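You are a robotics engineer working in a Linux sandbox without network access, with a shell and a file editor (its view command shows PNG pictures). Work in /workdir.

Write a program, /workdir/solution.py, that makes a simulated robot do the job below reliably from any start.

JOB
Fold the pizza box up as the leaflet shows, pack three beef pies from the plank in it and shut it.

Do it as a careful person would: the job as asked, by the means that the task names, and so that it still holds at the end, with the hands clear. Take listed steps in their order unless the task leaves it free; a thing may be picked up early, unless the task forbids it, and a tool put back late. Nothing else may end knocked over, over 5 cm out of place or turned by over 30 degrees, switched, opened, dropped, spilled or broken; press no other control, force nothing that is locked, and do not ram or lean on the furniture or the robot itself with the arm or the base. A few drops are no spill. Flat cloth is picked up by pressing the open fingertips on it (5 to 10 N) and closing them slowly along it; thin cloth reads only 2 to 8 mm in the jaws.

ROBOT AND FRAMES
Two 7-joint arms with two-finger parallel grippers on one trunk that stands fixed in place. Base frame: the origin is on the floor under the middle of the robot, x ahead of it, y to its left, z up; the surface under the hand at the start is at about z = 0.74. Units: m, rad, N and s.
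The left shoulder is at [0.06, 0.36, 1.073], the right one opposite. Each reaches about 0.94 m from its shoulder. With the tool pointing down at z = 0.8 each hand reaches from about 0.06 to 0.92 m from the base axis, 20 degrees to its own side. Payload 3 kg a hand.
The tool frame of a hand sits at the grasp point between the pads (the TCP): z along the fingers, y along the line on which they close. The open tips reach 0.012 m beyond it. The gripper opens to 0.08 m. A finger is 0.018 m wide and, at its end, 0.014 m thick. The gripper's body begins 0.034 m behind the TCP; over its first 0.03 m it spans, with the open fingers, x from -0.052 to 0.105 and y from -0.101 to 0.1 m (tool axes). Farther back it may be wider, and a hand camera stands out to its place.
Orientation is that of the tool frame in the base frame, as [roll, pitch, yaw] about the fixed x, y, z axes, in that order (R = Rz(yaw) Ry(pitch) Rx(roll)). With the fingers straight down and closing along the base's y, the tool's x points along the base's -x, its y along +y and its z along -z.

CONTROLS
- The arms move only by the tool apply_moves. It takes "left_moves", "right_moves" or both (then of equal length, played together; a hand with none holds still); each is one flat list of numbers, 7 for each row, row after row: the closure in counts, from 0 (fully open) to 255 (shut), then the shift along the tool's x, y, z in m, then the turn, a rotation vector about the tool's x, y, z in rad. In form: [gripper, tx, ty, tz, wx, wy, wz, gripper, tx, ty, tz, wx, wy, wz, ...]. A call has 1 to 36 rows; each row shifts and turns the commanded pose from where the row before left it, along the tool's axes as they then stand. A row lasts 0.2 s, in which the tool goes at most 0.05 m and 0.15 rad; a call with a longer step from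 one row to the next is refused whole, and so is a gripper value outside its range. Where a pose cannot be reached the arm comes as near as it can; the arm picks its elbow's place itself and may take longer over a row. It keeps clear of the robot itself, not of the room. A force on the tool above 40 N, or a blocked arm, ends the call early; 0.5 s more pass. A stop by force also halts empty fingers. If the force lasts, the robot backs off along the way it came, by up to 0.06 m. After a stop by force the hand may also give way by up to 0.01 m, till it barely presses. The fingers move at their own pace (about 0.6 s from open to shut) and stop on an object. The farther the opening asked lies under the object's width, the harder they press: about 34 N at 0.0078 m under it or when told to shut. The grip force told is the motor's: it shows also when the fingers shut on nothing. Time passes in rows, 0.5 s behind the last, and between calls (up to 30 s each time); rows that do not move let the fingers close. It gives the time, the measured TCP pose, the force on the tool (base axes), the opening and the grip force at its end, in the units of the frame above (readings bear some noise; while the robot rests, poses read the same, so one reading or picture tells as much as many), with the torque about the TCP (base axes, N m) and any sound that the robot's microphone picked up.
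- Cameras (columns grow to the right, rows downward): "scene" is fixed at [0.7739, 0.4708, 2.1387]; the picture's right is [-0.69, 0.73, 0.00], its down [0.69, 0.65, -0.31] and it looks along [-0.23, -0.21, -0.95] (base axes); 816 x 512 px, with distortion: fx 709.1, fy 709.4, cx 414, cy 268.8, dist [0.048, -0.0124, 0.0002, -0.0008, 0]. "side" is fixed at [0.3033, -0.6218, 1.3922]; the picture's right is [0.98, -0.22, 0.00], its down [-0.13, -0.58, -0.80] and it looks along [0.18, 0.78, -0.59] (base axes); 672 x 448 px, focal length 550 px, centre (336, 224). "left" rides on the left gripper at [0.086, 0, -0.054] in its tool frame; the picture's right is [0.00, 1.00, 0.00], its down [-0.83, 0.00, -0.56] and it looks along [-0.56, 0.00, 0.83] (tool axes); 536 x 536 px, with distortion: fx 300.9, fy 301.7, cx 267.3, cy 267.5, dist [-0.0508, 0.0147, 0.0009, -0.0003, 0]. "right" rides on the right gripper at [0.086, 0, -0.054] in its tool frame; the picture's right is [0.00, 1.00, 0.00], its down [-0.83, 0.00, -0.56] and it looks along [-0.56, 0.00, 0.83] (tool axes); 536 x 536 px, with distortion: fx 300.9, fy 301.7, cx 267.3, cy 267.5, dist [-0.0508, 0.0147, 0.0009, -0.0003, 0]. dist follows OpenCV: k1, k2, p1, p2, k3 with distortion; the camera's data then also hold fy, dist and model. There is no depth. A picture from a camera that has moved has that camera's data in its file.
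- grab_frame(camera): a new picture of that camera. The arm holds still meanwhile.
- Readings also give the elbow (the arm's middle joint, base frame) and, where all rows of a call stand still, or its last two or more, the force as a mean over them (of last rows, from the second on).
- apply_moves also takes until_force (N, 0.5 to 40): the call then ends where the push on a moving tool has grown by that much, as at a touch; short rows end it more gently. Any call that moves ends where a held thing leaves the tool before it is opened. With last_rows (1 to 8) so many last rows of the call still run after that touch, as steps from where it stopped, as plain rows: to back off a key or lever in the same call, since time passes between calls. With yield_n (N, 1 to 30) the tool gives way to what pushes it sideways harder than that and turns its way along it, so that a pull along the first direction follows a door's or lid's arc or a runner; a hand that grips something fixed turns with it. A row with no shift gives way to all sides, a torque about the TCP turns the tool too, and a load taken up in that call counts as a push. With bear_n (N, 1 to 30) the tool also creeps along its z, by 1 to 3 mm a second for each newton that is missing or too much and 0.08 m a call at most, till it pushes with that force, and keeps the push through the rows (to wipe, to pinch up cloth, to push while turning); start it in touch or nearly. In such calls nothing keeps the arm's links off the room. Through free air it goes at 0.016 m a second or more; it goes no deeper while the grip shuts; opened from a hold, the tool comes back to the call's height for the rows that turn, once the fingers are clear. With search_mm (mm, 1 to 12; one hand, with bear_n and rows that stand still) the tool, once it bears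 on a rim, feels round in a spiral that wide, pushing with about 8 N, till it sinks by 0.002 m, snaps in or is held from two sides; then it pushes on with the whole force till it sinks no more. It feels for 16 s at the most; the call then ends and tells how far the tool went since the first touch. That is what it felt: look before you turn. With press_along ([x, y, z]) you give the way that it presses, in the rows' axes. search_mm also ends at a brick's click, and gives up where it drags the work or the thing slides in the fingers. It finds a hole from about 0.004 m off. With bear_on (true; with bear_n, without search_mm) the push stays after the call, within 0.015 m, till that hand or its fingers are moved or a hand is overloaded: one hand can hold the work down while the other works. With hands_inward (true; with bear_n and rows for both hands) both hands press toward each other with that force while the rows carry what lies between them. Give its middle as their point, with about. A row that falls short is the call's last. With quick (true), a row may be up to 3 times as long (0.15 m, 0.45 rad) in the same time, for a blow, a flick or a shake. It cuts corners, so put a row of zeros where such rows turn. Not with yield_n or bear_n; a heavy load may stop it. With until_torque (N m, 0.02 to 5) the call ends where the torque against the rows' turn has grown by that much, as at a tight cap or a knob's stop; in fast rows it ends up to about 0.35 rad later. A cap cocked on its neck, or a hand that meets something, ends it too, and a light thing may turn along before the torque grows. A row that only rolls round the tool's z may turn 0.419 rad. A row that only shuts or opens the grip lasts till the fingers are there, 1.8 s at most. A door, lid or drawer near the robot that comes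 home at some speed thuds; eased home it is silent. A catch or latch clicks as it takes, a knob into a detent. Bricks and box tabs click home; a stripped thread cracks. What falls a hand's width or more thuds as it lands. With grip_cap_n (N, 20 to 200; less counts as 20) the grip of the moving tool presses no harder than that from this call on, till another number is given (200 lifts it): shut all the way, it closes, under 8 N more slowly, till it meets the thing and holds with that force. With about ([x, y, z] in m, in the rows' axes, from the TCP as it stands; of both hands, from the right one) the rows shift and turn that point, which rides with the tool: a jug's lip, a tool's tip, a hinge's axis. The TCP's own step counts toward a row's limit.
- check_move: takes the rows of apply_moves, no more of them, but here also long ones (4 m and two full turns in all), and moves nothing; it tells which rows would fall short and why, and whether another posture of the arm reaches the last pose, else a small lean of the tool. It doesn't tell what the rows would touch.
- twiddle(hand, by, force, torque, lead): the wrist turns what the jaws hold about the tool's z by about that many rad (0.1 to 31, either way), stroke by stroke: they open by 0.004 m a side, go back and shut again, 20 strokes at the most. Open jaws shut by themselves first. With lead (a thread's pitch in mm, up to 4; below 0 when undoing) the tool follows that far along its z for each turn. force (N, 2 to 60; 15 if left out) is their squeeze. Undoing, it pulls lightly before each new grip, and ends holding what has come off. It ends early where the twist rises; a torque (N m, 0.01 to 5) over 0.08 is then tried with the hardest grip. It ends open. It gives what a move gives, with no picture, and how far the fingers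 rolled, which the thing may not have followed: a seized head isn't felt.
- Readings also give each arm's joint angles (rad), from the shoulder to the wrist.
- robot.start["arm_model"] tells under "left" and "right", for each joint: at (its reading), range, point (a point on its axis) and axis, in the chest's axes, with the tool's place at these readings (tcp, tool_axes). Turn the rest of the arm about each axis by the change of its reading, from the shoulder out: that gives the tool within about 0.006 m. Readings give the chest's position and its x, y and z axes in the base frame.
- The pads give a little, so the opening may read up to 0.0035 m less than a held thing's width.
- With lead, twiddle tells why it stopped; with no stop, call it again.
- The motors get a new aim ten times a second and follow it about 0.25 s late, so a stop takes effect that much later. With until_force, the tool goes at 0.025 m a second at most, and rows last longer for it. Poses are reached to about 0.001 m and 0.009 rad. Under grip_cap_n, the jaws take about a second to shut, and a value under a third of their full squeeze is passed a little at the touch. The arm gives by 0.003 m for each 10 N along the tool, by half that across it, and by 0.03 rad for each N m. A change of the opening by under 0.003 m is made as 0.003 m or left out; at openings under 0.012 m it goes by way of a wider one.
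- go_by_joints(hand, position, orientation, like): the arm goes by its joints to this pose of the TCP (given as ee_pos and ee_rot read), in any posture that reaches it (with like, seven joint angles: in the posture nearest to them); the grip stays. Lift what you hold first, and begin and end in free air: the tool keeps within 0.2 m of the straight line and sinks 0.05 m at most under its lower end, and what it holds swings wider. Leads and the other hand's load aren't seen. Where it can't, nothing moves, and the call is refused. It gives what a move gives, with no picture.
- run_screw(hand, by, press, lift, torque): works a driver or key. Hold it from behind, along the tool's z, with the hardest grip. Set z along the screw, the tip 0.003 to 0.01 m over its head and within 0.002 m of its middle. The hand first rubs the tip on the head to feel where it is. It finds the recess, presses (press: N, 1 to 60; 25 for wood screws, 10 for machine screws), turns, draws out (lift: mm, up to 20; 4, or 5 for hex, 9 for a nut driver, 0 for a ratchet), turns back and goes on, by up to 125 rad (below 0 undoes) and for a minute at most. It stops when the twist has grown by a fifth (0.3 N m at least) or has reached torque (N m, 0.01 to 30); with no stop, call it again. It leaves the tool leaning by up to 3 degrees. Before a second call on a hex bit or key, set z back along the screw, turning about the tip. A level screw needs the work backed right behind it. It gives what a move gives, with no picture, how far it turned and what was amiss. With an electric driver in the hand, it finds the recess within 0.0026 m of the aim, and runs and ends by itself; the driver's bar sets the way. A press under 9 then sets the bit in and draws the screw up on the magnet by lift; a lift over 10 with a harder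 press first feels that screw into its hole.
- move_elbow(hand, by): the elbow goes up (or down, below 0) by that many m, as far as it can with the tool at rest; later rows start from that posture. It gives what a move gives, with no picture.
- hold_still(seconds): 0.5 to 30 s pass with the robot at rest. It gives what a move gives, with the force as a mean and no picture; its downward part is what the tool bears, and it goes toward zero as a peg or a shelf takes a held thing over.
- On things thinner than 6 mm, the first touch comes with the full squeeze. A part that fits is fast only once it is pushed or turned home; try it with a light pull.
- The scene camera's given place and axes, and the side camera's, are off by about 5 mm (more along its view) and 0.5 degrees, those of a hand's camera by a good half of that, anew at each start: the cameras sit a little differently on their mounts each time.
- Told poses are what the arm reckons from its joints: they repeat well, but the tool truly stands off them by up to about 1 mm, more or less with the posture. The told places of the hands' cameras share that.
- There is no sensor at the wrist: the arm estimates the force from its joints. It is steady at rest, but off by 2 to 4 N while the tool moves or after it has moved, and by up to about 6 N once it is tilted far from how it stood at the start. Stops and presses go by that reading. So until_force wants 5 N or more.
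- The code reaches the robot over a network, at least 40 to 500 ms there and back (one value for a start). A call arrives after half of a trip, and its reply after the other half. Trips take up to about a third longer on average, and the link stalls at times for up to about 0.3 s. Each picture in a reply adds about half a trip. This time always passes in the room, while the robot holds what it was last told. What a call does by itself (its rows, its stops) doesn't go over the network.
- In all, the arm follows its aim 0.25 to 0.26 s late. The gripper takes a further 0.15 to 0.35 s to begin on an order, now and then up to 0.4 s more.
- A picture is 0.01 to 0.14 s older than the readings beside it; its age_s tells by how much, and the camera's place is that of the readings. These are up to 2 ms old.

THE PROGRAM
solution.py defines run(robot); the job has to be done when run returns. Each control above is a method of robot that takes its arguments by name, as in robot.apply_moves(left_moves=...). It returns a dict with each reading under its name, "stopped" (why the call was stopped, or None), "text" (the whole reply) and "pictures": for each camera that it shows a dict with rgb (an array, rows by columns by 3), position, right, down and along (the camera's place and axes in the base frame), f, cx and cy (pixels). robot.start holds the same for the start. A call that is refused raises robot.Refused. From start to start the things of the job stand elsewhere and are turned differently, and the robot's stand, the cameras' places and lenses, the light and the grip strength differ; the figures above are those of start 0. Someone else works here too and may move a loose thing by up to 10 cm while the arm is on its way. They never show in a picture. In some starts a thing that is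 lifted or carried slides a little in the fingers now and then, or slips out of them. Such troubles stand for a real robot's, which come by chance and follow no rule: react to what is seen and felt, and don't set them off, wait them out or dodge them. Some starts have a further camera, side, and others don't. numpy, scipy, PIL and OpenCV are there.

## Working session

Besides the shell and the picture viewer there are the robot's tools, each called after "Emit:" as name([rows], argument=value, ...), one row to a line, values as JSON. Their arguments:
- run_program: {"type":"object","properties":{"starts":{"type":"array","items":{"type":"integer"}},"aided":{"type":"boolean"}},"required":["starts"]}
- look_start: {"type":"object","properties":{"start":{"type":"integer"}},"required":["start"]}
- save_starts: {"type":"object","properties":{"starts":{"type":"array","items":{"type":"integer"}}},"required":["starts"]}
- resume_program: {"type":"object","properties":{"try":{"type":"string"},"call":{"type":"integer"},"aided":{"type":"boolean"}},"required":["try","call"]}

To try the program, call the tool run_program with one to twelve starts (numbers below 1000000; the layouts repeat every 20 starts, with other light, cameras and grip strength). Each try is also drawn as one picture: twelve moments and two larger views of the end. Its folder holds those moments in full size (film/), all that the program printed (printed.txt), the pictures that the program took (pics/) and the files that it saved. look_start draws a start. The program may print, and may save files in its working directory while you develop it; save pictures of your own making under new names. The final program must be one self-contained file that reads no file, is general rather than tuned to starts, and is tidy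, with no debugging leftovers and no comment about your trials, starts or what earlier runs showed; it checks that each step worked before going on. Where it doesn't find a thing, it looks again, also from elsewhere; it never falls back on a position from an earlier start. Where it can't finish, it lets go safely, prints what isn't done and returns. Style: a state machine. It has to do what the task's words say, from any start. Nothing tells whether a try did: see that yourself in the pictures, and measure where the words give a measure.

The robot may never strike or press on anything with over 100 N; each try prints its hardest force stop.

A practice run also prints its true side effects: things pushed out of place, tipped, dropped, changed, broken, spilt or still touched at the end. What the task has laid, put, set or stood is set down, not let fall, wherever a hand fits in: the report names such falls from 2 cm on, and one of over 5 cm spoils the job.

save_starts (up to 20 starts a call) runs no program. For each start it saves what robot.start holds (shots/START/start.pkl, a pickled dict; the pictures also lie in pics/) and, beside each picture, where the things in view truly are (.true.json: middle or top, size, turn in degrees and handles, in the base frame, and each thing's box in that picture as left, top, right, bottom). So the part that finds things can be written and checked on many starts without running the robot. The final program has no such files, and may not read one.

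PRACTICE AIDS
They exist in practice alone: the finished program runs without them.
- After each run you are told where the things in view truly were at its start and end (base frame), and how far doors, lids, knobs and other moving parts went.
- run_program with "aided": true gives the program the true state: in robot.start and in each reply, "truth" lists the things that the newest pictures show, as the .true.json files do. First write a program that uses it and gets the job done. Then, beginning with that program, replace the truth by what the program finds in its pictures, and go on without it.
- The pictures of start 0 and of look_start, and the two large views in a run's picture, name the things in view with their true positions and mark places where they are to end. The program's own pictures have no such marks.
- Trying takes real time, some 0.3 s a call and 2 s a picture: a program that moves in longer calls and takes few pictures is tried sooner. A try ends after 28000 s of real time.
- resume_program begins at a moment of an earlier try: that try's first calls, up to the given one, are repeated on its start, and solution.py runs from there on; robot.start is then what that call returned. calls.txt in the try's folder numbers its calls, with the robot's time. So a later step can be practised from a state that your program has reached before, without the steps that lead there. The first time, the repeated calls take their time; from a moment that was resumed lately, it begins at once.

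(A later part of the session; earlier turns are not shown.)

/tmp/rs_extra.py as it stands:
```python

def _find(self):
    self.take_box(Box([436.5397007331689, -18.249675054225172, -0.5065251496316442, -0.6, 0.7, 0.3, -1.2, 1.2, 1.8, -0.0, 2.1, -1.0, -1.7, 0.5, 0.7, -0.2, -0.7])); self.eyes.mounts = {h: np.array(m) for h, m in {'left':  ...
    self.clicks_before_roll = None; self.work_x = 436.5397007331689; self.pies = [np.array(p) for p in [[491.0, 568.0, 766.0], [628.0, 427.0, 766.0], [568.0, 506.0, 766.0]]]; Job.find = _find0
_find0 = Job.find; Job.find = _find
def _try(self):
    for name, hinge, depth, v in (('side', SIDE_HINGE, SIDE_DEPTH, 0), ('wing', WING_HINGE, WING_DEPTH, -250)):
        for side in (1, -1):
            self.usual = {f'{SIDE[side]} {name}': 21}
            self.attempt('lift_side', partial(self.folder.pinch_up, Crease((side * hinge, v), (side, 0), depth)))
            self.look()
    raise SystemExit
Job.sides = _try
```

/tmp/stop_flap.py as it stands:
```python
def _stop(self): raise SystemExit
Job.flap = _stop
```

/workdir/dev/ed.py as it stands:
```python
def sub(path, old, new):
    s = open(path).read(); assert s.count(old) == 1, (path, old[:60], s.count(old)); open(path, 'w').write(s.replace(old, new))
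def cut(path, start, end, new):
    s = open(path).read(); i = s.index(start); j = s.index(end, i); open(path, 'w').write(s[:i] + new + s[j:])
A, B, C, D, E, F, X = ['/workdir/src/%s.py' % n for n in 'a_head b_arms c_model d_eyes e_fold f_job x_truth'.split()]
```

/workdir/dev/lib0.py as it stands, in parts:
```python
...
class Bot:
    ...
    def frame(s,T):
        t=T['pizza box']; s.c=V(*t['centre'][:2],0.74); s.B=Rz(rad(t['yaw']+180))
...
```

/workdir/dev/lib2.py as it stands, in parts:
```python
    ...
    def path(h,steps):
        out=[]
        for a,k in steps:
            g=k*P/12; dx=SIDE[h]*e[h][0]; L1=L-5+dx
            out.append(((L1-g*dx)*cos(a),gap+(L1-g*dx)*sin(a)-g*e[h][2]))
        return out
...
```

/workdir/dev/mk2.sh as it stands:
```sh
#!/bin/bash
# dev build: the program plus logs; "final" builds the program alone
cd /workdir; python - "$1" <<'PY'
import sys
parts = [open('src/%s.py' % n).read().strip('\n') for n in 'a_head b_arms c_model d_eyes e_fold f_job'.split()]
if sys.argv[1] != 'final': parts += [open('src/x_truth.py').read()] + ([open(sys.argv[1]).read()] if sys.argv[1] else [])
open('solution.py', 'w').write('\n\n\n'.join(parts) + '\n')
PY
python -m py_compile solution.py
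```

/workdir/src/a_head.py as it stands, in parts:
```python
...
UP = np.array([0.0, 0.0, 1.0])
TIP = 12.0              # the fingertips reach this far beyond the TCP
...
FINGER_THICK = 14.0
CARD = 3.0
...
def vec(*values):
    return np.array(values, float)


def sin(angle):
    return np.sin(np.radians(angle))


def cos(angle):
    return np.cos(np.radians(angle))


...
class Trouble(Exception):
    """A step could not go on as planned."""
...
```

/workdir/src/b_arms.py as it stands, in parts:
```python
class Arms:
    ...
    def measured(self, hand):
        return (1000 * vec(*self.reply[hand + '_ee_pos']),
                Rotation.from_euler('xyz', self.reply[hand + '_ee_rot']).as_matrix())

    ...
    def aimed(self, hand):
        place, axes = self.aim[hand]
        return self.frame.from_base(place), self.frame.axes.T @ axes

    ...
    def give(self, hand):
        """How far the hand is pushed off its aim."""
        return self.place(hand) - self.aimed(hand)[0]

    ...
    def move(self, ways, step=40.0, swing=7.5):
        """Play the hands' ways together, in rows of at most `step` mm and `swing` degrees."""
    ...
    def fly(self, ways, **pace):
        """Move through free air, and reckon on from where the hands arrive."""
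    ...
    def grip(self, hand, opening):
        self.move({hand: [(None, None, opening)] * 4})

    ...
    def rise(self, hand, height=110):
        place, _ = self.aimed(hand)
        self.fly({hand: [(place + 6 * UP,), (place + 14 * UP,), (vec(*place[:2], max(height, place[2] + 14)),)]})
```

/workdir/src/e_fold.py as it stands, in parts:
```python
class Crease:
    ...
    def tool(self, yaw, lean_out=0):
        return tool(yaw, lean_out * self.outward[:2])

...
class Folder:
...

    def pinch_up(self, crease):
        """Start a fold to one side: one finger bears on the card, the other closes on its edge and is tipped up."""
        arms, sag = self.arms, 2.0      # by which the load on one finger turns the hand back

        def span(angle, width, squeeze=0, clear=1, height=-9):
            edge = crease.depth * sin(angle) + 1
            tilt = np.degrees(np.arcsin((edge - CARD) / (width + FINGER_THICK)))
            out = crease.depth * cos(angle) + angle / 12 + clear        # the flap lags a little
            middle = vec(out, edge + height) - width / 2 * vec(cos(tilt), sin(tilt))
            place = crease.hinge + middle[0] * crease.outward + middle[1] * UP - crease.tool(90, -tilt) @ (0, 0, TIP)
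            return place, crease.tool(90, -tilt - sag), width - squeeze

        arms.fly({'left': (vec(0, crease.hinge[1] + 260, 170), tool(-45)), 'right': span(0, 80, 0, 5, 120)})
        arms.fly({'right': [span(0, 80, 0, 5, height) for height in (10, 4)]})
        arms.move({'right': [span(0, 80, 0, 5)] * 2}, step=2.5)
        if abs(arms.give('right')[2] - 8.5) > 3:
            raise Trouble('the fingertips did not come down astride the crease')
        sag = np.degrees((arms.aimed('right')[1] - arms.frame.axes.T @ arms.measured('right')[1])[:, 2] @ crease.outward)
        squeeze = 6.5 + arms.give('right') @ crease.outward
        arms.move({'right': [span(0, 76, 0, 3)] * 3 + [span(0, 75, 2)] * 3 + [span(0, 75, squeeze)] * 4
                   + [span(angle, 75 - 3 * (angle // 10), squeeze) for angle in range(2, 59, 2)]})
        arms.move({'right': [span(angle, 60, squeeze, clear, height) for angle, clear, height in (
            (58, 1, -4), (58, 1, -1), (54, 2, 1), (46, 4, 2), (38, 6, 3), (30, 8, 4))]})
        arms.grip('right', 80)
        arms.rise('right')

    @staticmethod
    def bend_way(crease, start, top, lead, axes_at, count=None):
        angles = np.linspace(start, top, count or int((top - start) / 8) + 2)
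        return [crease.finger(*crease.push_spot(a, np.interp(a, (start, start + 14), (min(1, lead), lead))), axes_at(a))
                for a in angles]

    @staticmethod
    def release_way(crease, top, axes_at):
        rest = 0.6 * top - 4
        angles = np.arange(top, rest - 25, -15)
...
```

```bash
cd /workdir && python - <<'PY'
import sys; sys.path.insert(0,'dev')
from ed import *
cut(E, "    def pinch_up(self, crease):", "    @staticmethod\n    def bend_way", '''    def pinch_up(self, crease):
        """Start a fold to one side: one finger bears on the card, the other closes on its edge and is tipped up."""
        arms, sag = self.arms, 2.0      # by which the load on one finger turns the hand back

        def span(angle, width, squeeze=5, clear=1, height=-10):
            edge = crease.depth * sin(angle) + 1
            tilt = np.degrees(np.arcsin((edge - CARD) / (width + FINGER_THICK)))
            out = crease.depth * cos(angle) + angle / 12 + clear        # the flap lags a little
            middle = vec(out, edge + height) - width / 2 * vec(cos(tilt), sin(tilt))
            place = crease.hinge + middle[0] * crease.outward + middle[1] * UP - crease.tool(90, -tilt) @ (0, 0, TIP)
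            return place, crease.tool(90, -tilt - sag), width - squeeze

        arms.fly({'left': (vec(0, crease.hinge[1] + 260, 170), tool(-45)), 'right': span(0, 80, 0, 5, 120)})
        arms.fly({'right': [span(0, 80, 0, 5, height) for height in (10, 4)]})
        arms.move({'right': [span(0, 80, 0, 5)] * 2}, step=2.5)
        if abs(arms.give('right')[2] - 9.5) > 3:
            raise Trouble('the fingertips did not come down astride the crease')
        sag = np.degrees((arms.aimed('right')[1] - arms.frame.axes.T @ arms.measured('right')[1])[:, 2] @ crease.outward)
        arms.move({'right': [span(0, 76, 0)] * 2 + [span(0, 75)] * 4
                   + [span(angle, 75 - 3 * (angle // 10)) for angle in range(2, 59, 2)]})
        arms.move({'right': [span(angle, 60, 5, clear, height) for angle, clear, height in (
            (58, 1, -4), (58, 1, -1), (54, 2, 1), (46, 4, 2), (38, 6, 3), (30, 8, 4))]})
        arms.grip('right', 80)
        arms.rise('right')

''')
PY
sed -n '/def pinch_up/,/def bend_way/p' src/e_fold.py | tail -8; dev/mk2.sh /tmp/stop_flap.py
```

```text
                   + [span(angle, 75 - 3 * (angle // 10)) for angle in range(2, 59, 2)]})
        arms.move({'right': [span(angle, 60, 5, clear, height) for angle, clear, height in (
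            (58, 1, -4), (58, 1, -1), (54, 2, 1), (46, 4, 2), (38, 6, 3), (30, 8, 4))]})
        arms.grip('right', 80)
        arms.rise('right')

    @staticmethod
    def bend_way(crease, start, top, lead, axes_at, count=None):
```

Emit:
resume_program(try="107_start30", call=200, aided=true)

```text
start 30: the program ran to its end; ended at 521 s after 25 calls; force stops 0; side effects: none; picture: runs/128_start30/film.png
truly, at the start (base frame, m): pizza box middle [0.606, 0.196, 0.741], turned 171.0 degrees; beef pie middle [0.68, 0.505, 0.766], turned -94.0 degrees; pizza box inside top [0.606, 0.194, 0.743], turned 171.0 degrees; beef pie middle [0.581, 0.499, 0.766], turned -54.0 degrees; beef pie middle [0.484, 0.517, 0.766], turned -14.0 degrees; pizza box back wall middle [0.588, 0.077, 0.741], turned to -0.0 degrees (shut 90.0, open 0.0); pizza box right back ear middle [0.474, 0.095, 0.741], turned to 0.0 degrees (shut 90.0, open 0.0); pizza box right side middle [0.492, 0.214, 0.741], turned to 0.0 degrees (shut 90.0, open 0.0); pizza box left back ear middle [0.702, 0.06, 0.741], turned to 0.0 degrees (shut 90.0, open 0.0); pizza box lid middle [0.57, -0.037, 0.741], turned to 0.0 degrees (shut 90.0, open 0.0); plank middle [0.581, 0.505, 0.746], turned 86.0 degrees; pizza box left side middle [0.72, 0.178, 0.741], turned to 0.0 degrees (shut 90.0, open 0.0); pizza box right front ear middle [0.511, 0.335, 0.741], turned to -0.0 degrees (shut 90.0, open 0.0); pizza box right lid wing middle [0.465, -0.024, 0.741], turned to 0.0 degrees (shut 90.0, open 0.0); pizza box left lid wing middle [0.674, -0.057, 0.741], turned to 0.0 degrees (shut 90.0, open 0.0); pizza box front wall middle [0.625, 0.315, 0.741], turned to -0.0 degrees (shut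 90.0, open 0.0)
truly, at the end (base frame, m): pizza box middle [0.503, -0.022, 0.741], turned 180.0 degrees; beef pie middle [0.68, 0.505, 0.766], turned -94.0 degrees; pizza box inside top [0.503, -0.024, 0.743], turned 180.0 degrees; beef pie middle [0.581, 0.499, 0.766], turned -54.0 degrees; beef pie middle [0.484, 0.517, 0.766], turned -14.0 degrees; pizza box wall top middle [0.503, 0.072, 0.79], turned to 79.8 degrees (shut 90.0, open 0.0); pizza box inner wall middle [0.503, 0.068, 0.767], turned to 99.2 degrees (shut 90.0, open 0.0); pizza box front wall middle [0.503, 0.075, 0.766], turned to 89.5 degrees (shut 90.0, open 0.0); pizza box left front ear middle [0.566, 0.071, 0.766], turned to 89.6 degrees (shut 90.0, open 0.0); pizza box right side middle [0.411, -0.022, 0.766], turned to 88.7 degrees (shut 90.0, open 0.0); pizza box lid middle [0.503, -0.258, 0.742], turned to -0.1 degrees (shut 90.0, open 0.0); pizza box left side middle [0.595, -0.022, 0.766], turned to 88.7 degrees (shut 90.0, open 0.0); pizza box lid flap middle [0.503, -0.369, 0.742], turned to 0.1 degrees (shut 90.0, open 0.0); pizza box right lid wing middle [0.397, -0.261, 0.742], turned to 1.3 degrees (shut 90.0, open 0.0); pizza box left lid wing middle [0.607, -0.262, 0.748], turned to 21.1 degrees (shut 90.0, open 0.0); pizza box right back ear middle [0.438, -0.115, 0.766], turned to 91.0 degrees (shut 90.0, open 0.0)
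truly, parts that move: pizza box back wall turns from 90 (shut) to 0 (open) degrees: -0 at the start, -0 to 0.1 on the way, 0.1 at the end; pizza box right back ear turns from 90 (shut) to 0 (open) degrees: 0 at the start, 0 to 91 on the way, 91 at the end; pizza box right side turns from 90 (shut) to 0 (open) degrees: 0 at the start, 0 to 88.7 on the way, 88.7 at the end; pizza box left back ear turns from 90 (shut) to 0 (open) degrees: 0 at the start, 0 to 90.4 on the way, 90.4 at the end; pizza box lid turns from 90 (shut) to 0 (open) degrees: 0 at the start, -0.1 to 0 on the way, -0.1 at the end; pizza box left side turns from 90 (shut) to 0 (open) degrees: 0 at the start, 0 to 88.7 on the way, 88.7 at the end; pizza box right front ear turns from 90 (shut) to 0 (open) degrees: -0 at the start, -0 to 89.6 on the way, 89.6 at the end; pizza box right lid wing turns from 90 (shut) to 0 (open) degrees: 0 at the start, 0 to 1.3 on the way, 1.3 at the end
While finding the box: the box is not in view
While finding the box: the box is not in view
While finding the box: the box is not in view
While finding the box: the box is not in view
While finding the box: the box is not in view
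```

```bash
cd /workdir && cat dev/rs.py; python dev/rs.py 107_start30 start_wings:0 /tmp/stop_flap.py
```

```text
"""rs.py RUN TAG[:k] [extra.py] : builds solution.py so that it resumes after the k-th look with that tag; prints the call"""
import sys, pickle, re, subprocess, numpy as np
run = '/workdir/runs/'+sys.argv[1]; tag, _, k = sys.argv[2].partition(':')
D = pickle.load(open(run+'/data.pkl','rb')); idx = [i for i, d in enumerate(D) if d['tag'] == tag][int(k or -1)]; d = D[idx]
grabs = [l for l in open(run+'/calls.txt') if 'grab_frame' in l]; lines = open(run+'/calls.txt').read().splitlines()
call = int(re.match(r'\s*(\d+)', grabs[d['views'][-1]['n']]).group(1))
while 'grab_frame' in [l for l in lines if re.match(r'\s*%d\b'%call, l)][0]: call -= 1
pies = [list(p) for p in D[0]['pies']] if D[0].get('pies') else []
if tag in ('pack', 'shut', 'press') and d.get('pies'): pies = [list(p) for p in d['pies']]
locked = d['angle']['front'] > 85 and d['angle']['inner'] > 90
src = '''
def _find(self):
    self.take_box(Box(%r)); self.eyes.mounts = {h: np.array(m) for h, m in %r.items()}; self.calibrated = True
    self.clicks_before_roll = %r; self.work_x = %r; self.pies = [np.array(p) for p in %r]; Job.find = _find0
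_find0 = Job.find; Job.find = _find
''' % ([float(x) for x in d['seen']], {h: [float(x) for x in m] for h, m in d['mounts'].items()}, -2 if locked else None, float(d['seen'][0]), [[float(x) for x in p] for p in pies])
open('/tmp/rs_extra.py','w').write(src + (open(sys.argv[3]).read() if len(sys.argv) > 3 else ''))
subprocess.run(['/workdir/dev/mk2.sh','/tmp/rs_extra.py']); print('call', call, np.round(d['seen']))
call 200 [503. -22.  -0.  90.  80.  99.   0.   0.   1.  89.  21.  90.  90.  89.
   3.  90.  92.]
```

Emit:
resume_program(try="107_start30", call=200, aided=true)

```text
start 30: the program ran to its end; ended at 552 s after 37 calls; force stops 0; side effects: none; picture: runs/129_start30/film.png
truly, at the start (base frame, m): pizza box middle [0.606, 0.196, 0.741], turned 171.0 degrees; beef pie middle [0.68, 0.505, 0.766], turned -94.0 degrees; pizza box inside top [0.606, 0.194, 0.743], turned 171.0 degrees; beef pie middle [0.581, 0.499, 0.766], turned -54.0 degrees; beef pie middle [0.484, 0.517, 0.766], turned -14.0 degrees; pizza box back wall middle [0.588, 0.077, 0.741], turned to -0.0 degrees (shut 90.0, open 0.0); pizza box right back ear middle [0.474, 0.095, 0.741], turned to 0.0 degrees (shut 90.0, open 0.0); pizza box right side middle [0.492, 0.214, 0.741], turned to 0.0 degrees (shut 90.0, open 0.0); pizza box left back ear middle [0.702, 0.06, 0.741], turned to 0.0 degrees (shut 90.0, open 0.0); pizza box lid middle [0.57, -0.037, 0.741], turned to 0.0 degrees (shut 90.0, open 0.0); plank middle [0.581, 0.505, 0.746], turned 86.0 degrees; pizza box left side middle [0.72, 0.178, 0.741], turned to 0.0 degrees (shut 90.0, open 0.0); pizza box right front ear middle [0.511, 0.335, 0.741], turned to -0.0 degrees (shut 90.0, open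 0.0); pizza box right lid wing middle [0.465, -0.024, 0.741], turned to 0.0 degrees (shut 90.0, open 0.0); pizza box left lid wing middle [0.674, -0.057, 0.741], turned to 0.0 degrees (shut 90.0, open 0.0); pizza box front wall middle [0.625, 0.315, 0.741], turned to -0.0 degrees (shut 90.0, open 0.0)
truly, at the end (base frame, m): pizza box middle [0.504, -0.022, 0.742], turned -180.0 degrees; beef pie middle [0.68, 0.505, 0.766], turned -94.0 degrees; pizza box inside top [0.504, -0.024, 0.743], turned -180.0 degrees; beef pie middle [0.581, 0.499, 0.766], turned -54.0 degrees; beef pie middle [0.484, 0.517, 0.766], turned -14.0 degrees; pizza box wall top middle [0.504, 0.071, 0.79], turned to 79.8 degrees (shut 90.0, open 0.0); pizza box inner wall middle [0.504, 0.067, 0.767], turned to 99.2 degrees (shut 90.0, open 0.0); pizza box front wall middle [0.504, 0.074, 0.766], turned to 89.5 degrees (shut 90.0, open 0.0); pizza box left front ear middle [0.567, 0.071, 0.766], turned to 89.6 degrees (shut 90.0, open 0.0); pizza box lid middle [0.505, -0.259, 0.741], turned to 0.0 degrees (shut 90.0, open 0.0); pizza box left side middle [0.596, -0.022, 0.766], turned to 88.7 degrees (shut 90.0, open 0.0); pizza box right side middle [0.412, -0.023, 0.766], turned to 88.7 degrees (shut 90.0, open 0.0); pizza box right lid wing middle [0.404, -0.262, 0.755], turned to 43.9 degrees (shut 90.0, open 0.0); pizza box left lid wing middle [0.605, -0.262, 0.755], turned to 46.0 degrees (shut 90.0, open 0.0); pizza box back wall middle [0.505, -0.143, 0.741], turned to -0.0 degrees (shut 90.0, open 0.0); pizza box right back ear middle [0.439, -0.115, 0.766], turned to 91.0 degrees (shut 90.0, open 0.0)
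truly, parts that move: pizza box back wall turns from 90 (shut) to 0 (open) degrees: -0 at the start, -0.1 to 0.1 on the way, -0 at the end; pizza box right back ear turns from 90 (shut) to 0 (open) degrees: 0 at the start, 0 to 91 on the way, 91 at the end; pizza box right side turns from 90 (shut) to 0 (open) degrees: 0 at the start, 0 to 88.7 on the way, 88.7 at the end; pizza box left back ear turns from 90 (shut) to 0 (open) degrees: 0 at the start, 0 to 90.4 on the way, 90.4 at the end; pizza box lid turns from 90 (shut) to 0 (open) degrees: 0 at the start, -0.1 to 0.1 on the way, 0 at the end; pizza box left side turns from 90 (shut) to 0 (open) degrees: 0 at the start, 0 to 88.7 on the way, 88.7 at the end; pizza box right front ear turns from 90 (shut) to 0 (open) degrees: -0 at the start, -0 to -0 on the way, -0 at the end; pizza box right lid wing turns from 90 (shut) to 0 (open) degrees: 0 at the start, 0 to 89.3 on the way, 43.9 at the end
```

```bash
cd /workdir && R=$(ls -d runs/* | sort -V | tail -1); cat $R/log.txt | cut -c1-200; grep -E "pinch_up|STOP" $R/trace.txt | cut -c1-200
```

```text
find          t=471 box 503 -22 -0.2 front=90 top=80 inner=99 fS=89 fW=22 fFe=90 fBe=90 nS=89 nW=3 nFe=90 nBe=92 !TRUE [-0.1 -0.2 -0.2] nFe=0
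lift_wing     t=508 box 504 -22 -0.1 nW=20 !TRUE [-0.  -0.1 -0.1] nFe=0
wings         t=548 box 504 -23 0.0 fW=45 nW=42 !TRUE [-0.1 -0.4 -0.1] nFe=0
476 pinch_up/lift_one l[-0 9 169] e[-0.5 -1 -0.5] F[1 -0 -0] w80.0 g0 r[-90 -250 134] e[0.7 0 -0.1] F[-2 -2 -1] w79.6 g0 elb 29 2 y270 q3 0.3 0.0 fFe=90
478 pinch_up/lift_one r[-90 -250 17] e[0.6 -0.1 -0.6] F[-1 0 1] w79.6 g0 elb 29 -4 y270 q3 0.3 0.0 
480 pinch_up/lift_one r[-90 -250 13] e[0.5 -0.3 9.7] F[-8 -3 24] w78.8 g0 elb 29 0 y270 q3 0.3 -0.0 
493 pinch_up/lift_one r[-80 -250 30] e[0.8 0.5 8.2] F[-7 0 21] w56.9 g6 elb 29 -25 y270 q3 0.3 0.2 nW=52
495 pinch_up/lift_one r[-99 -251 29] e[0 -0.8 0.4] F[-1 1 -1] w55.0 g0 elb 29 -19 y270 q3 0.3 0.2 nW=23
497 grip/pinch_up r[-99 -251 29] e[-0.1 -0.7 0.6] F[-1 1 -0] w80.0 g0 elb 29 -19 y270 q3 0.3 0.2 
498 rise/pinch_up r[-99 -250 111] e[-0.6 -0.2 0.9] F[-1 1 -1] w80.0 g0 elb 29 -3 y270 q3 0.3 0.2 
```

```bash
cd /workdir && dev/mk2.sh && cat dev/brief.sh
```

```text
#!/bin/bash
# brief.sh [RUN] : the states that were run, troubles and key angles, for a batch of runs
n=${1:-$(ls /workdir/runs | sort -V | tail -1 | cut -d_ -f1)}; date
for d in $(ls -d /workdir/runs/${n}_* | sort -V); do echo "== $d"
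grep -E "^[a-z_]+ +t=" $d/log.txt | awk '{print $1}' | uniq -c | awk '{printf "%s%s ", $2, ($1>1?"x"$1:"")}'; echo
grep -E "^(start_side|start_wing|wings|press) |STOP|TROUBLE|NOTE|NOT SEEN" $d/log.txt | sed -e 's/ elb .* q3 [-0-9.]* [-0-9.]*//' -e 's/  */ /g' -e 's/!TRUE \[[^]]*\]/!/' | cut -c1-${2:-130}; tail -1 $d/printed.txt | cut -c1-150; done
```

Emit:
run_program(starts=[60,79,70,71,67,62,65,133,74,76,61,64], aided=true)

```text
start 60: the program ran to its end; ended at 647 s after 336 calls; force stops 1, the hardest at 40 N; side effects: none; picture: runs/130_start60/film.png
truly, at the start (base frame, m): pizza box middle [0.433, 0.145, 0.741], turned -157.0 degrees; beef pie middle [0.491, 0.568, 0.766], turned 44.0 degrees; pizza box inside top [0.434, 0.143, 0.743], turned -157.0 degrees; beef pie middle [0.628, 0.427, 0.766], turned 124.0 degrees; beef pie middle [0.568, 0.506, 0.766], turned 84.0 degrees; box leaflet middle [0.774, 0.016, 0.873], turned -90.0 degrees; plank middle [0.564, 0.502, 0.746], turned -136.0 degrees; pizza box left lid wing middle [0.624, -0.035, 0.741], turned to 0.0 degrees (shut 90.0, open 0.0); pizza box left back ear middle [0.586, 0.079, 0.741], turned to 0.0 degrees (shut 90.0, open 0.0); pizza box inner wall middle [0.365, 0.306, 0.741], turned to 0.0 degrees (shut 90.0, open 0.0); pizza box lid middle [0.525, -0.073, 0.741], turned to 0.0 degrees (shut 90.0, open 0.0); pizza box left front ear middle [0.492, 0.303, 0.741], turned to -0.0 degrees (shut 90.0, open 0.0); pizza box wall top middle [0.376, 0.281, 0.741], turned to -0.0 degrees (shut 90.0, open 0.0); pizza box back wall middle [0.48, 0.034, 0.741], turned to -0.0 degrees (shut 90.0, open 0.0); pizza box lid flap middle [0.568, -0.175, 0.741], turned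 to 0.0 degrees (shut 90.0, open 0.0); pizza box front wall middle [0.386, 0.256, 0.741], turned to -0.0 degrees (shut 90.0, open 0.0)
truly, at the end (base frame, m): pizza box middle [0.441, 0.018, 0.741], turned 179.0 degrees; beef pie middle [0.401, 0.053, 0.757], turned 39.0 degrees; pizza box inside top [0.441, 0.016, 0.743], turned 179.0 degrees; beef pie middle [0.484, 0.052, 0.757], turned -7.0 degrees; beef pie middle [0.442, -0.009, 0.757], turned -47.0 degrees; pizza box wall top middle [0.442, 0.111, 0.79], turned to 79.9 degrees (shut 90.0, open 0.0); pizza box lid middle [0.441, 0.013, 0.789], turned to 89.6 degrees (shut 90.0, open 0.0); pizza box lid flap middle [0.442, 0.101, 0.77], turned to 99.3 degrees (shut 90.0, open 0.0); pizza box inner wall middle [0.442, 0.108, 0.767], turned to 99.1 degrees (shut 90.0, open 0.0); pizza box front wall middle [0.442, 0.115, 0.766], turned to 89.5 degrees (shut 90.0, open 0.0); pizza box left front ear middle [0.504, 0.111, 0.766], turned to 89.6 degrees (shut 90.0, open 0.0); pizza box right front ear middle [0.379, 0.112, 0.766], turned to 89.6 degrees (shut 90.0, open 0.0); pizza box left lid wing middle [0.529, 0.016, 0.771], turned to 87.6 degrees (shut 90.0, open 0.0); pizza box right lid wing middle [0.353, 0.017, 0.771], turned to 87.6 degrees (shut 90.0, open 0.0); pizza box back wall middle [0.44, -0.079, 0.766], turned to 90.4 degrees (shut 90.0, open 0.0); pizza box left side middle [0.533, 0.017, 0.766], turned to 89.1 degrees (shut 90.0, open 0.0)
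truly, parts that move: pizza box left lid wing turns from 90 (shut) to 0 (open) degrees: 0 at the start, 0 to 99.4 on the way, 87.6 at the end; pizza box left back ear turns from 90 (shut) to 0 (open) degrees: 0 at the start, -4.2 to 157.1 on the way, 89.9 at the end; pizza box inner wall turns from 90 (shut) to 0 (open) degrees: 0 at the start, 0 to 108.1 on the way, 99.1 at the end; pizza box lid turns from 90 (shut) to 0 (open) degrees: 0 at the start, -2 to 89.6 on the way, 89.6 at the end; pizza box left front ear turns from 90 (shut) to 0 (open) degrees: -0 at the start, -4.1 to 157 on the way, 89.6 at the end; pizza box wall top turns from 90 (shut) to 0 (open) degrees: -0 at the start, -0.2 to 91.2 on the way, 79.9 at the end; pizza box back wall turns from 90 (shut) to 0 (open) degrees: -0 at the start, -0.7 to 90.5 on the way, 90.4 at the end; pizza box lid flap turns from 90 (shut) to 0 (open) degrees: 0 at the start, 0 to 172 on the way, 99.3 at the end
While lifting the wings: stopped in row 5 (right hand): the force on the tool passed its limit at 40 N (the readings are from after the stop); the commanded pose is now the measured one
The box is folded, packed and shut.

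start 79: the program ran to its end; ended at 663 s after 319 calls; force stops 0; side effects: none; picture: runs/130_start79/film.png
truly, at the start (base frame, m): pizza box middle [0.415, -0.018, 0.741], turned 177.0 degrees; beef pie middle [0.425, 0.348, 0.766], turned -37.0 degrees; pizza box inside top [0.415, -0.02, 0.743], turned 177.0 degrees; beef pie middle [0.6, 0.26, 0.766], turned -117.0 degrees; beef pie middle [0.507, 0.293, 0.766], turned -77.0 degrees; pizza box left side middle [0.531, -0.024, 0.741], turned to 0.0 degrees (shut 90.0, open 0.0); plank middle [0.51, 0.299, 0.746], turned 63.0 degrees; pizza box left back ear middle [0.524, -0.144, 0.741], turned to 0.0 degrees (shut 90.0, open 0.0); pizza box back wall middle [0.409, -0.139, 0.741], turned to -0.0 degrees (shut 90.0, open 0.0); pizza box left front ear middle [0.537, 0.098, 0.741], turned to -0.0 degrees (shut 90.0, open 0.0); pizza box front wall middle [0.421, 0.102, 0.741], turned to -0.0 degrees (shut 90.0, open 0.0); pizza box right side middle [0.3, -0.013, 0.741], turned to -0.0 degrees (shut 90.0, open 0.0); pizza box wall top middle [0.423, 0.129, 0.741], turned to -0.0 degrees (shut 90.0, open 0.0); pizza box right back ear middle [0.294, -0.133, 0.741], turned to 0.0 degrees (shut 90.0, open 0.0); pizza box inner wall middle [0.424, 0.156, 0.741], turned to 0.0 degrees (shut 90.0, open 0.0); pizza box left lid wing middle [0.509, -0.263, 0.741], turned to 0.0 degrees (shut 90.0, open 0.0)
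truly, at the end (base frame, m): pizza box middle [0.441, 0.021, 0.741], turned -178.0 degrees; beef pie middle [0.398, 0.053, 0.757], turned -115.0 degrees; pizza box inside top [0.441, 0.02, 0.743], turned -178.0 degrees; beef pie middle [0.483, 0.057, 0.757], turned -74.0 degrees; beef pie middle [0.442, -0.006, 0.757], turned -51.0 degrees; pizza box wall top middle [0.438, 0.115, 0.79], turned to 79.7 degrees (shut 90.0, open 0.0); pizza box lid middle [0.441, 0.017, 0.79], turned to 89.5 degrees (shut 90.0, open 0.0); pizza box lid flap middle [0.438, 0.105, 0.771], turned to 100.0 degrees (shut 90.0, open 0.0); pizza box inner wall middle [0.438, 0.111, 0.767], turned to 99.3 degrees (shut 90.0, open 0.0); pizza box front wall middle [0.438, 0.118, 0.766], turned to 89.5 degrees (shut 90.0, open 0.0); pizza box left front ear middle [0.5, 0.117, 0.766], turned to 89.6 degrees (shut 90.0, open 0.0); pizza box right front ear middle [0.375, 0.112, 0.766], turned to 89.6 degrees (shut 90.0, open 0.0); pizza box left lid wing middle [0.529, 0.023, 0.771], turned to 87.6 degrees (shut 90.0, open 0.0); pizza box right lid wing middle [0.354, 0.017, 0.771], turned to 87.6 degrees (shut 90.0, open 0.0); pizza box back wall middle [0.445, -0.075, 0.766], turned to 90.4 degrees (shut 90.0, open 0.0); pizza box left side middle [0.533, 0.025, 0.766], turned to 89.1 degrees (shut 90.0, open 0.0)
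truly, parts that move: pizza box left side turns from 90 (shut) to 0 (open) degrees: 0 at the start, 0 to 139.4 on the way, 89.1 at the end; pizza box left back ear turns from 90 (shut) to 0 (open) degrees: 0 at the start, -7.3 to 157.9 on the way, 90.3 at the end; pizza box back wall turns from 90 (shut) to 0 (open) degrees: -0 at the start, -0.7 to 90.5 on the way, 90.4 at the end; pizza box left front ear turns from 90 (shut) to 0 (open) degrees: -0 at the start, -7 to 157.8 on the way, 89.6 at the end; pizza box front wall turns from 90 (shut) to 0 (open) degrees: -0 at the start, -0 to 90.6 on the way, 89.5 at the end; pizza box right side turns from 90 (shut) to 0 (open) degrees: -0 at the start, -0 to 132.6 on the way, 89.1 at the end; pizza box wall top turns from 90 (shut) to 0 (open) degrees: -0 at the start, -0.1 to 93.2 on the way, 79.7 at the end; pizza box right back ear turns from 90 (shut) to 0 (open) degrees: 0 at the start, 0 to 156 on the way, 89.8 at the end
The box is folded, packed and shut.

start 70: the program ran to its end; ended at 239 s after 133 calls; force stops 0; side effects: none; picture: runs/130_start70/film.png
truly, at the start (base frame, m): pizza box middle [0.606, 0.196, 0.741], turned 171.0 degrees; beef pie middle [0.68, 0.505, 0.766], turned -94.0 degrees; pizza box inside top [0.606, 0.194, 0.743], turned 171.0 degrees; beef pie middle [0.581, 0.499, 0.766], turned -54.0 degrees; beef pie middle [0.484, 0.517, 0.766], turned -14.0 degrees; pizza box back wall middle [0.588, 0.077, 0.741], turned to -0.0 degrees (shut 90.0, open 0.0); pizza box lid middle [0.57, -0.037, 0.741], turned to 0.0 degrees (shut 90.0, open 0.0); pizza box left lid wing middle [0.674, -0.057, 0.741], turned to 0.0 degrees (shut 90.0, open 0.0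); pizza box left back ear middle [0.702, 0.06, 0.741], turned to 0.0 degrees (shut 90.0, open 0.0); pizza box right lid wing middle [0.465, -0.024, 0.741], turned to 0.0 degrees (shut 90.0, open 0.0); pizza box right back ear middle [0.474, 0.095, 0.741], turned to 0.0 degrees (shut 90.0, open 0.0); pizza box lid flap middle [0.553, -0.147, 0.741], turned to 0.0 degrees (shut 90.0, open 0.0); pizza box left side middle [0.72, 0.178, 0.741], turned to 0.0 degrees (shut 90.0, open 0.0); pizza box right side middle [0.492, 0.214, 0.741], turned to 0.0 degrees (shut 90.0, open 0.0); plank middle [0.581, 0.505, 0.746], turned 86.0 degrees; box leaflet middle [0.875, 0.22, 0.873], turned -92.0 degrees
truly, at the end (base frame, m): pizza box middle [0.543, -0.021, 0.741], turned 179.0 degrees; beef pie middle [0.68, 0.505, 0.766], turned -94.0 degrees; pizza box inside top [0.543, -0.023, 0.743], turned 179.0 degrees; beef pie middle [0.581, 0.499, 0.766], turned -54.0 degrees; beef pie middle [0.484, 0.517, 0.766], turned -14.0 degrees; pizza box lid middle [0.539, -0.257, 0.741], turned to 0.0 degrees (shut 90.0, open 0.0); pizza box front wall middle [0.545, 0.1, 0.742], turned to 0.0 degrees (shut 90.0, open 0.0); pizza box right front ear middle [0.443, 0.103, 0.764], turned to 0.0 degrees (shut 90.0, open 0.0); pizza box left front ear middle [0.643, 0.099, 0.765], turned to -9.9 degrees (shut 90.0, open 0.0); pizza box right side middle [0.441, -0.019, 0.764], turned to 66.3 degrees (shut 90.0, open 0.0); pizza box wall top middle [0.545, 0.127, 0.742], turned to 0.0 degrees (shut 90.0, open 0.0); pizza box left side middle [0.636, -0.023, 0.766], turned to 86.3 degrees (shut 90.0, open 0.0); pizza box back wall middle [0.541, -0.142, 0.741], turned to -0.0 degrees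 (shut 90.0, open 0.0); pizza box right lid wing middle [0.433, -0.259, 0.742], turned to 0.2 degrees (shut 90.0, open 0.0); pizza box right back ear middle [0.44, -0.14, 0.763], turned to 0.0 degrees (shut 90.0, open 0.0); pizza box inner wall middle [0.545, 0.154, 0.742], turned to 0.0 degrees (shut 90.0, open 0.0)
truly, parts that move: pizza box back wall turns from 90 (shut) to 0 (open) degrees: -0 at the start, -0.6 to -0 on the way, -0 at the end; pizza box lid turns from 90 (shut) to 0 (open) degrees: 0 at the start, 0 to 0.5 on the way, 0 at the end; pizza box left lid wing turns from 90 (shut) to 0 (open) degrees: 0 at the start, 0 to 0.1 on the way, 0.1 at the end; pizza box left back ear turns from 90 (shut) to 0 (open) degrees: 0 at the start, -25.3 to 0 on the way, -10.1 at the end; pizza box right lid wing turns from 90 (shut) to 0 (open) degrees: 0 at the start, 0 to 0.2 on the way, 0.2 at the end; pizza box right back ear turns from 90 (shut) to 0 (open) degrees: 0 at the start, 0 to 0 on the way, 0 at the end; pizza box lid flap turns from 90 (shut) to 0 (open) degrees: 0 at the start, 0 to 0 on the way, -0 at the end; pizza box left side turns from 90 (shut) to 0 (open) degrees: 0 at the start, 0 to 146.8 on the way, 86.3 at the end
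While folding the side walls: a flap has not come up
While folding the side walls: a flap has not come up
While folding the side walls: a flap has not come up
While folding the side walls: a flap has not come up
Not finished: folding the side walls did not succeed, and the steps after it are not done.

start 71: the program ran to its end; ended at 777 s after 369 calls; force stops 0; side effects: none; picture: runs/130_start71/film.png
truly, at the start (base frame, m): pizza box middle [0.67, 0.062, 0.741], turned 142.0 degrees; beef pie middle [0.676, 0.449, 0.766], turned -50.0 degrees; pizza box inside top [0.669, 0.061, 0.743], turned 142.0 degrees; beef pie middle [0.578, 0.461, 0.766], turned -10.0 degrees; beef pie middle [0.774, 0.46, 0.766], turned -90.0 degrees; pizza box back wall middle [0.597, -0.033, 0.741], turned to -0.0 degrees (shut 90.0, open 0.0); pizza box right back ear middle [0.506, 0.038, 0.741], turned to 0.0 degrees (shut 90.0, open 0.0); pizza box right side middle [0.579, 0.133, 0.741], turned to 0.0 degrees (shut 90.0, open 0.0); pizza box lid middle [0.526, -0.124, 0.741], turned to 0.0 degrees (shut 90.0, open 0.0); pizza box right lid wing middle [0.44, -0.062, 0.741], turned to 0.0 degrees (shut 90.0, open 0.0); pizza box left back ear middle [0.688, -0.103, 0.741], turned to 0.0 degrees (shut 90.0, open 0.0); pizza box left side middle [0.762, -0.008, 0.741], turned to 0.0 degrees (shut 90.0, open 0.0); pizza box front wall middle [0.744, 0.158, 0.741], turned to -0.0 degrees (shut 90.0, open 0.0); pizza box right front ear middle [0.654, 0.23, 0.741], turned to -0.0 degrees (shut 90.0, open 0.0); pizza box left lid wing middle [0.608, -0.192, 0.741], turned to 0.0 degrees (shut 90.0, open 0.0); pizza box wall top middle [0.761,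 0.18, 0.741], turned to -0.0 degrees (shut 90.0, open 0.0)
truly, at the end (base frame, m): pizza box middle [0.551, 0.028, 0.741], turned -178.0 degrees; beef pie middle [0.508, 0.06, 0.757], turned -137.0 degrees; pizza box inside top [0.551, 0.027, 0.743], turned -178.0 degrees; beef pie middle [0.551, 0.002, 0.757], turned -99.0 degrees; pizza box wall top middle [0.548, 0.122, 0.79], turned to 79.9 degrees (shut 90.0, open 0.0); pizza box lid middle [0.551, 0.024, 0.789], turned to 89.6 degrees (shut 90.0, open 0.0); pizza box lid flap middle [0.548, 0.112, 0.77], turned to 99.6 degrees (shut 90.0, open 0.0); pizza box inner wall middle [0.548, 0.118, 0.767], turned to 99.1 degrees (shut 90.0, open 0.0); pizza box front wall middle [0.548, 0.125, 0.766], turned to 89.5 degrees (shut 90.0, open 0.0); pizza box left front ear middle [0.61, 0.124, 0.766], turned to 89.6 degrees (shut 90.0, open 0.0); pizza box right front ear middle [0.485, 0.12, 0.766], turned to 89.6 degrees (shut 90.0, open 0.0); pizza box left lid wing middle [0.639, 0.03, 0.771], turned to 87.6 degrees (shut 90.0, open 0.0); pizza box right lid wing middle [0.463, 0.024, 0.771], turned to 87.6 degrees (shut 90.0, open 0.0); pizza box left side middle [0.643, 0.032, 0.766], turned to 89.1 degrees (shut 90.0, open 0.0); pizza box right side middle [0.459, 0.025, 0.766], turned to 89.1 degrees (shut 90.0, open 0.0); pizza box back wall middle [0.554, -0.068, 0.766], turned to 90.5 degrees (shut 90.0, open 0.0)
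truly, parts that move: pizza box back wall turns from 90 (shut) to 0 (open) degrees: -0 at the start, -2.6 to 90.5 on the way, 90.5 at the end; pizza box right back ear turns from 90 (shut) to 0 (open) degrees: 0 at the start, -2.6 to 157.7 on the way, 90.4 at the end; pizza box right side turns from 90 (shut) to 0 (open) degrees: 0 at the start, 0 to 136.2 on the way, 89.1 at the end; pizza box lid turns from 90 (shut) to 0 (open) degrees: 0 at the start, -2 to 89.6 on the way, 89.6 at the end; pizza box right lid wing turns from 90 (shut) to 0 (open) degrees: 0 at the start, 0 to 98.5 on the way, 87.6 at the end; pizza box left back ear turns from 90 (shut) to 0 (open) degrees: 0 at the start, -4.3 to 156.6 on the way, 90 at the end; pizza box left side turns from 90 (shut) to 0 (open) degrees: 0 at the start, 0 to 137.4 on the way, 89.1 at the end; pizza box front wall turns from 90 (shut) to 0 (open) degrees: -0 at the start, -0.1 to 90.6 on the way, 89.5 at the end
While shutting the lid: out of reach
While shutting the lid: out of reach
The box is folded, packed and shut.

start 67: the program ran to its end; ended at 743 s after 358 calls; force stops 1, the hardest at 40 N; side effects: none; picture: runs/130_start67/film.png
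truly, at the start (base frame, m): pizza box middle [0.418, -0.062, 0.741], turned -167.0 degrees; beef pie middle [0.47, 0.28, 0.766], turned 64.0 degrees; pizza box inside top [0.419, -0.064, 0.743], turned -167.0 degrees; beef pie middle [0.524, 0.468, 0.766], turned -16.0 degrees; beef pie middle [0.508, 0.37, 0.766], turned 24.0 degrees; pizza box left side middle [0.531, -0.036, 0.741], turned to 0.0 degrees (shut 90.0, open 0.0); pizza box left front ear middle [0.503, 0.083, 0.741], turned to -0.0 degrees (shut 90.0, open 0.0); pizza box front wall middle [0.391, 0.055, 0.741], turned to -0.0 degrees (shut 90.0, open 0.0); pizza box wall top middle [0.384, 0.082, 0.741], turned to -0.0 degrees (shut 90.0, open 0.0); pizza box inner wall middle [0.378, 0.108, 0.741], turned to 0.0 degrees (shut 90.0, open 0.0); pizza box left back ear middle [0.558, -0.153, 0.741], turned to 0.0 degrees (shut 90.0, open 0.0); plank middle [0.502, 0.372, 0.746], turned 164.0 degrees; pizza box back wall middle [0.446, -0.18, 0.741], turned to -0.0 degrees (shut 90.0, open 0.0); pizza box right side middle [0.306, -0.089, 0.741], turned to 0.0 degrees (shut 90.0, open 0.0); pizza box right front ear middle [0.278, 0.03, 0.741], turned to -0.0 degrees (shut 90.0, open 0.0); box leaflet middle [0.789, -0.04, 0.873], turned -93.0 degrees
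truly, at the end (base frame, m): pizza box middle [0.436, 0.006, 0.741], turned -177.0 degrees; beef pie middle [0.393, 0.037, 0.757], turned 68.0 degrees; pizza box inside top [0.436, 0.005, 0.743], turned -177.0 degrees; beef pie middle [0.477, 0.043, 0.757], turned -8.0 degrees; beef pie middle [0.439, -0.021, 0.757], turned -102.0 degrees; pizza box wall top middle [0.431, 0.1, 0.79], turned to 79.7 degrees (shut 90.0, open 0.0); pizza box lid middle [0.437, 0.002, 0.79], turned to 89.6 degrees (shut 90.0, open 0.0); pizza box lid flap middle [0.431, 0.09, 0.77], turned to 98.8 degrees (shut 90.0, open 0.0); pizza box inner wall middle [0.431, 0.096, 0.767], turned to 99.3 degrees (shut 90.0, open 0.0); pizza box front wall middle [0.431, 0.103, 0.766], turned to 89.5 degrees (shut 90.0, open 0.0); pizza box right front ear middle [0.368, 0.096, 0.766], turned to 89.6 degrees (shut 90.0, open 0.0); pizza box left front ear middle [0.493, 0.103, 0.766], turned to 89.6 degrees (shut 90.0, open 0.0); pizza box right lid wing middle [0.349, 0.0, 0.771], turned to 87.6 degrees (shut 90.0, open 0.0); pizza box left lid wing middle [0.524, 0.01, 0.771], turned to 87.6 degrees (shut 90.0, open 0.0); pizza box back wall middle [0.442, -0.09, 0.766], turned to 90.4 degrees (shut 90.0, open 0.0); pizza box right side middle [0.345, 0.001, 0.766], turned to 89.1 degrees (shut 90.0, open 0.0)
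truly, parts that move: pizza box left side turns from 90 (shut) to 0 (open) degrees: 0 at the start, 0 to 138.7 on the way, 89.1 at the end; pizza box left front ear turns from 90 (shut) to 0 (open) degrees: -0 at the start, -6.2 to 157.3 on the way, 89.6 at the end; pizza box front wall turns from 90 (shut) to 0 (open) degrees: -0 at the start, -0.1 to 90.6 on the way, 89.5 at the end; pizza box wall top turns from 90 (shut) to 0 (open) degrees: -0 at the start, -0.2 to 85.6 on the way, 79.7 at the end; pizza box inner wall turns from 90 (shut) to 0 (open) degrees: 0 at the start, 0 to 107.4 on the way, 99.3 at the end; pizza box left back ear turns from 90 (shut) to 0 (open) degrees: 0 at the start, -6.4 to 156.8 on the way, 90 at the end; pizza box back wall turns from 90 (shut) to 0 (open) degrees: -0 at the start, -0.7 to 90.5 on the way, 90.4 at the end; pizza box right side turns from 90 (shut) to 0 (open) degrees: 0 at the start, 0 to 134.3 on the way, 89.1 at the end
While folding the side walls: stopped in row 6 (right hand): the force on the tool passed its limit at 40 N (the readings are from after the stop); the commanded pose is now the measured one
The box is folded, packed and shut.

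start 62: the program ran to its end; ended at 757 s after 390 calls; force stops 0; side effects: none; picture: runs/130_start62/film.png
truly, at the start (base frame, m): pizza box middle [0.652, 0.174, 0.741], turned 174.0 degrees; beef pie middle [0.641, 0.608, 0.766], turned 166.0 degrees; pizza box inside top [0.652, 0.173, 0.743], turned 174.0 degrees; beef pie middle [0.544, 0.626, 0.766], turned 126.0 degrees; beef pie middle [0.446, 0.621, 0.766], turned 86.0 degrees; pizza box right back ear middle [0.524, 0.068, 0.741], turned to 0.0 degrees (shut 90.0, open 0.0); pizza box right lid wing middle [0.52, -0.052, 0.741], turned to 0.0 degrees (shut 90.0, open 0.0); plank middle [0.544, 0.62, 0.746], turned -94.0 degrees; pizza box back wall middle [0.639, 0.054, 0.741], turned to -0.0 degrees (shut 90.0, open 0.0); pizza box lid middle [0.626, -0.061, 0.741], turned to 0.0 degrees (shut 90.0, open 0.0); pizza box right side middle [0.537, 0.187, 0.741], turned to 0.0 degrees (shut 90.0, open 0.0); pizza box right front ear middle [0.551, 0.309, 0.741], turned to -0.0 degrees (shut 90.0, open 0.0); pizza box lid flap middle [0.613, -0.171, 0.741], turned to 0.0 degrees (shut 90.0, open 0.0); pizza box inner wall middle [0.671, 0.348, 0.741], turned to 0.0 degrees (shut 90.0, open 0.0); pizza box left lid wing middle [0.73, -0.076, 0.741], turned to 0.0 degrees (shut 90.0, open 0.0); pizza box left back ear middle [0.753, 0.042, 0.741], turned to 0.0 degrees (shut 90.0, open 0.0)
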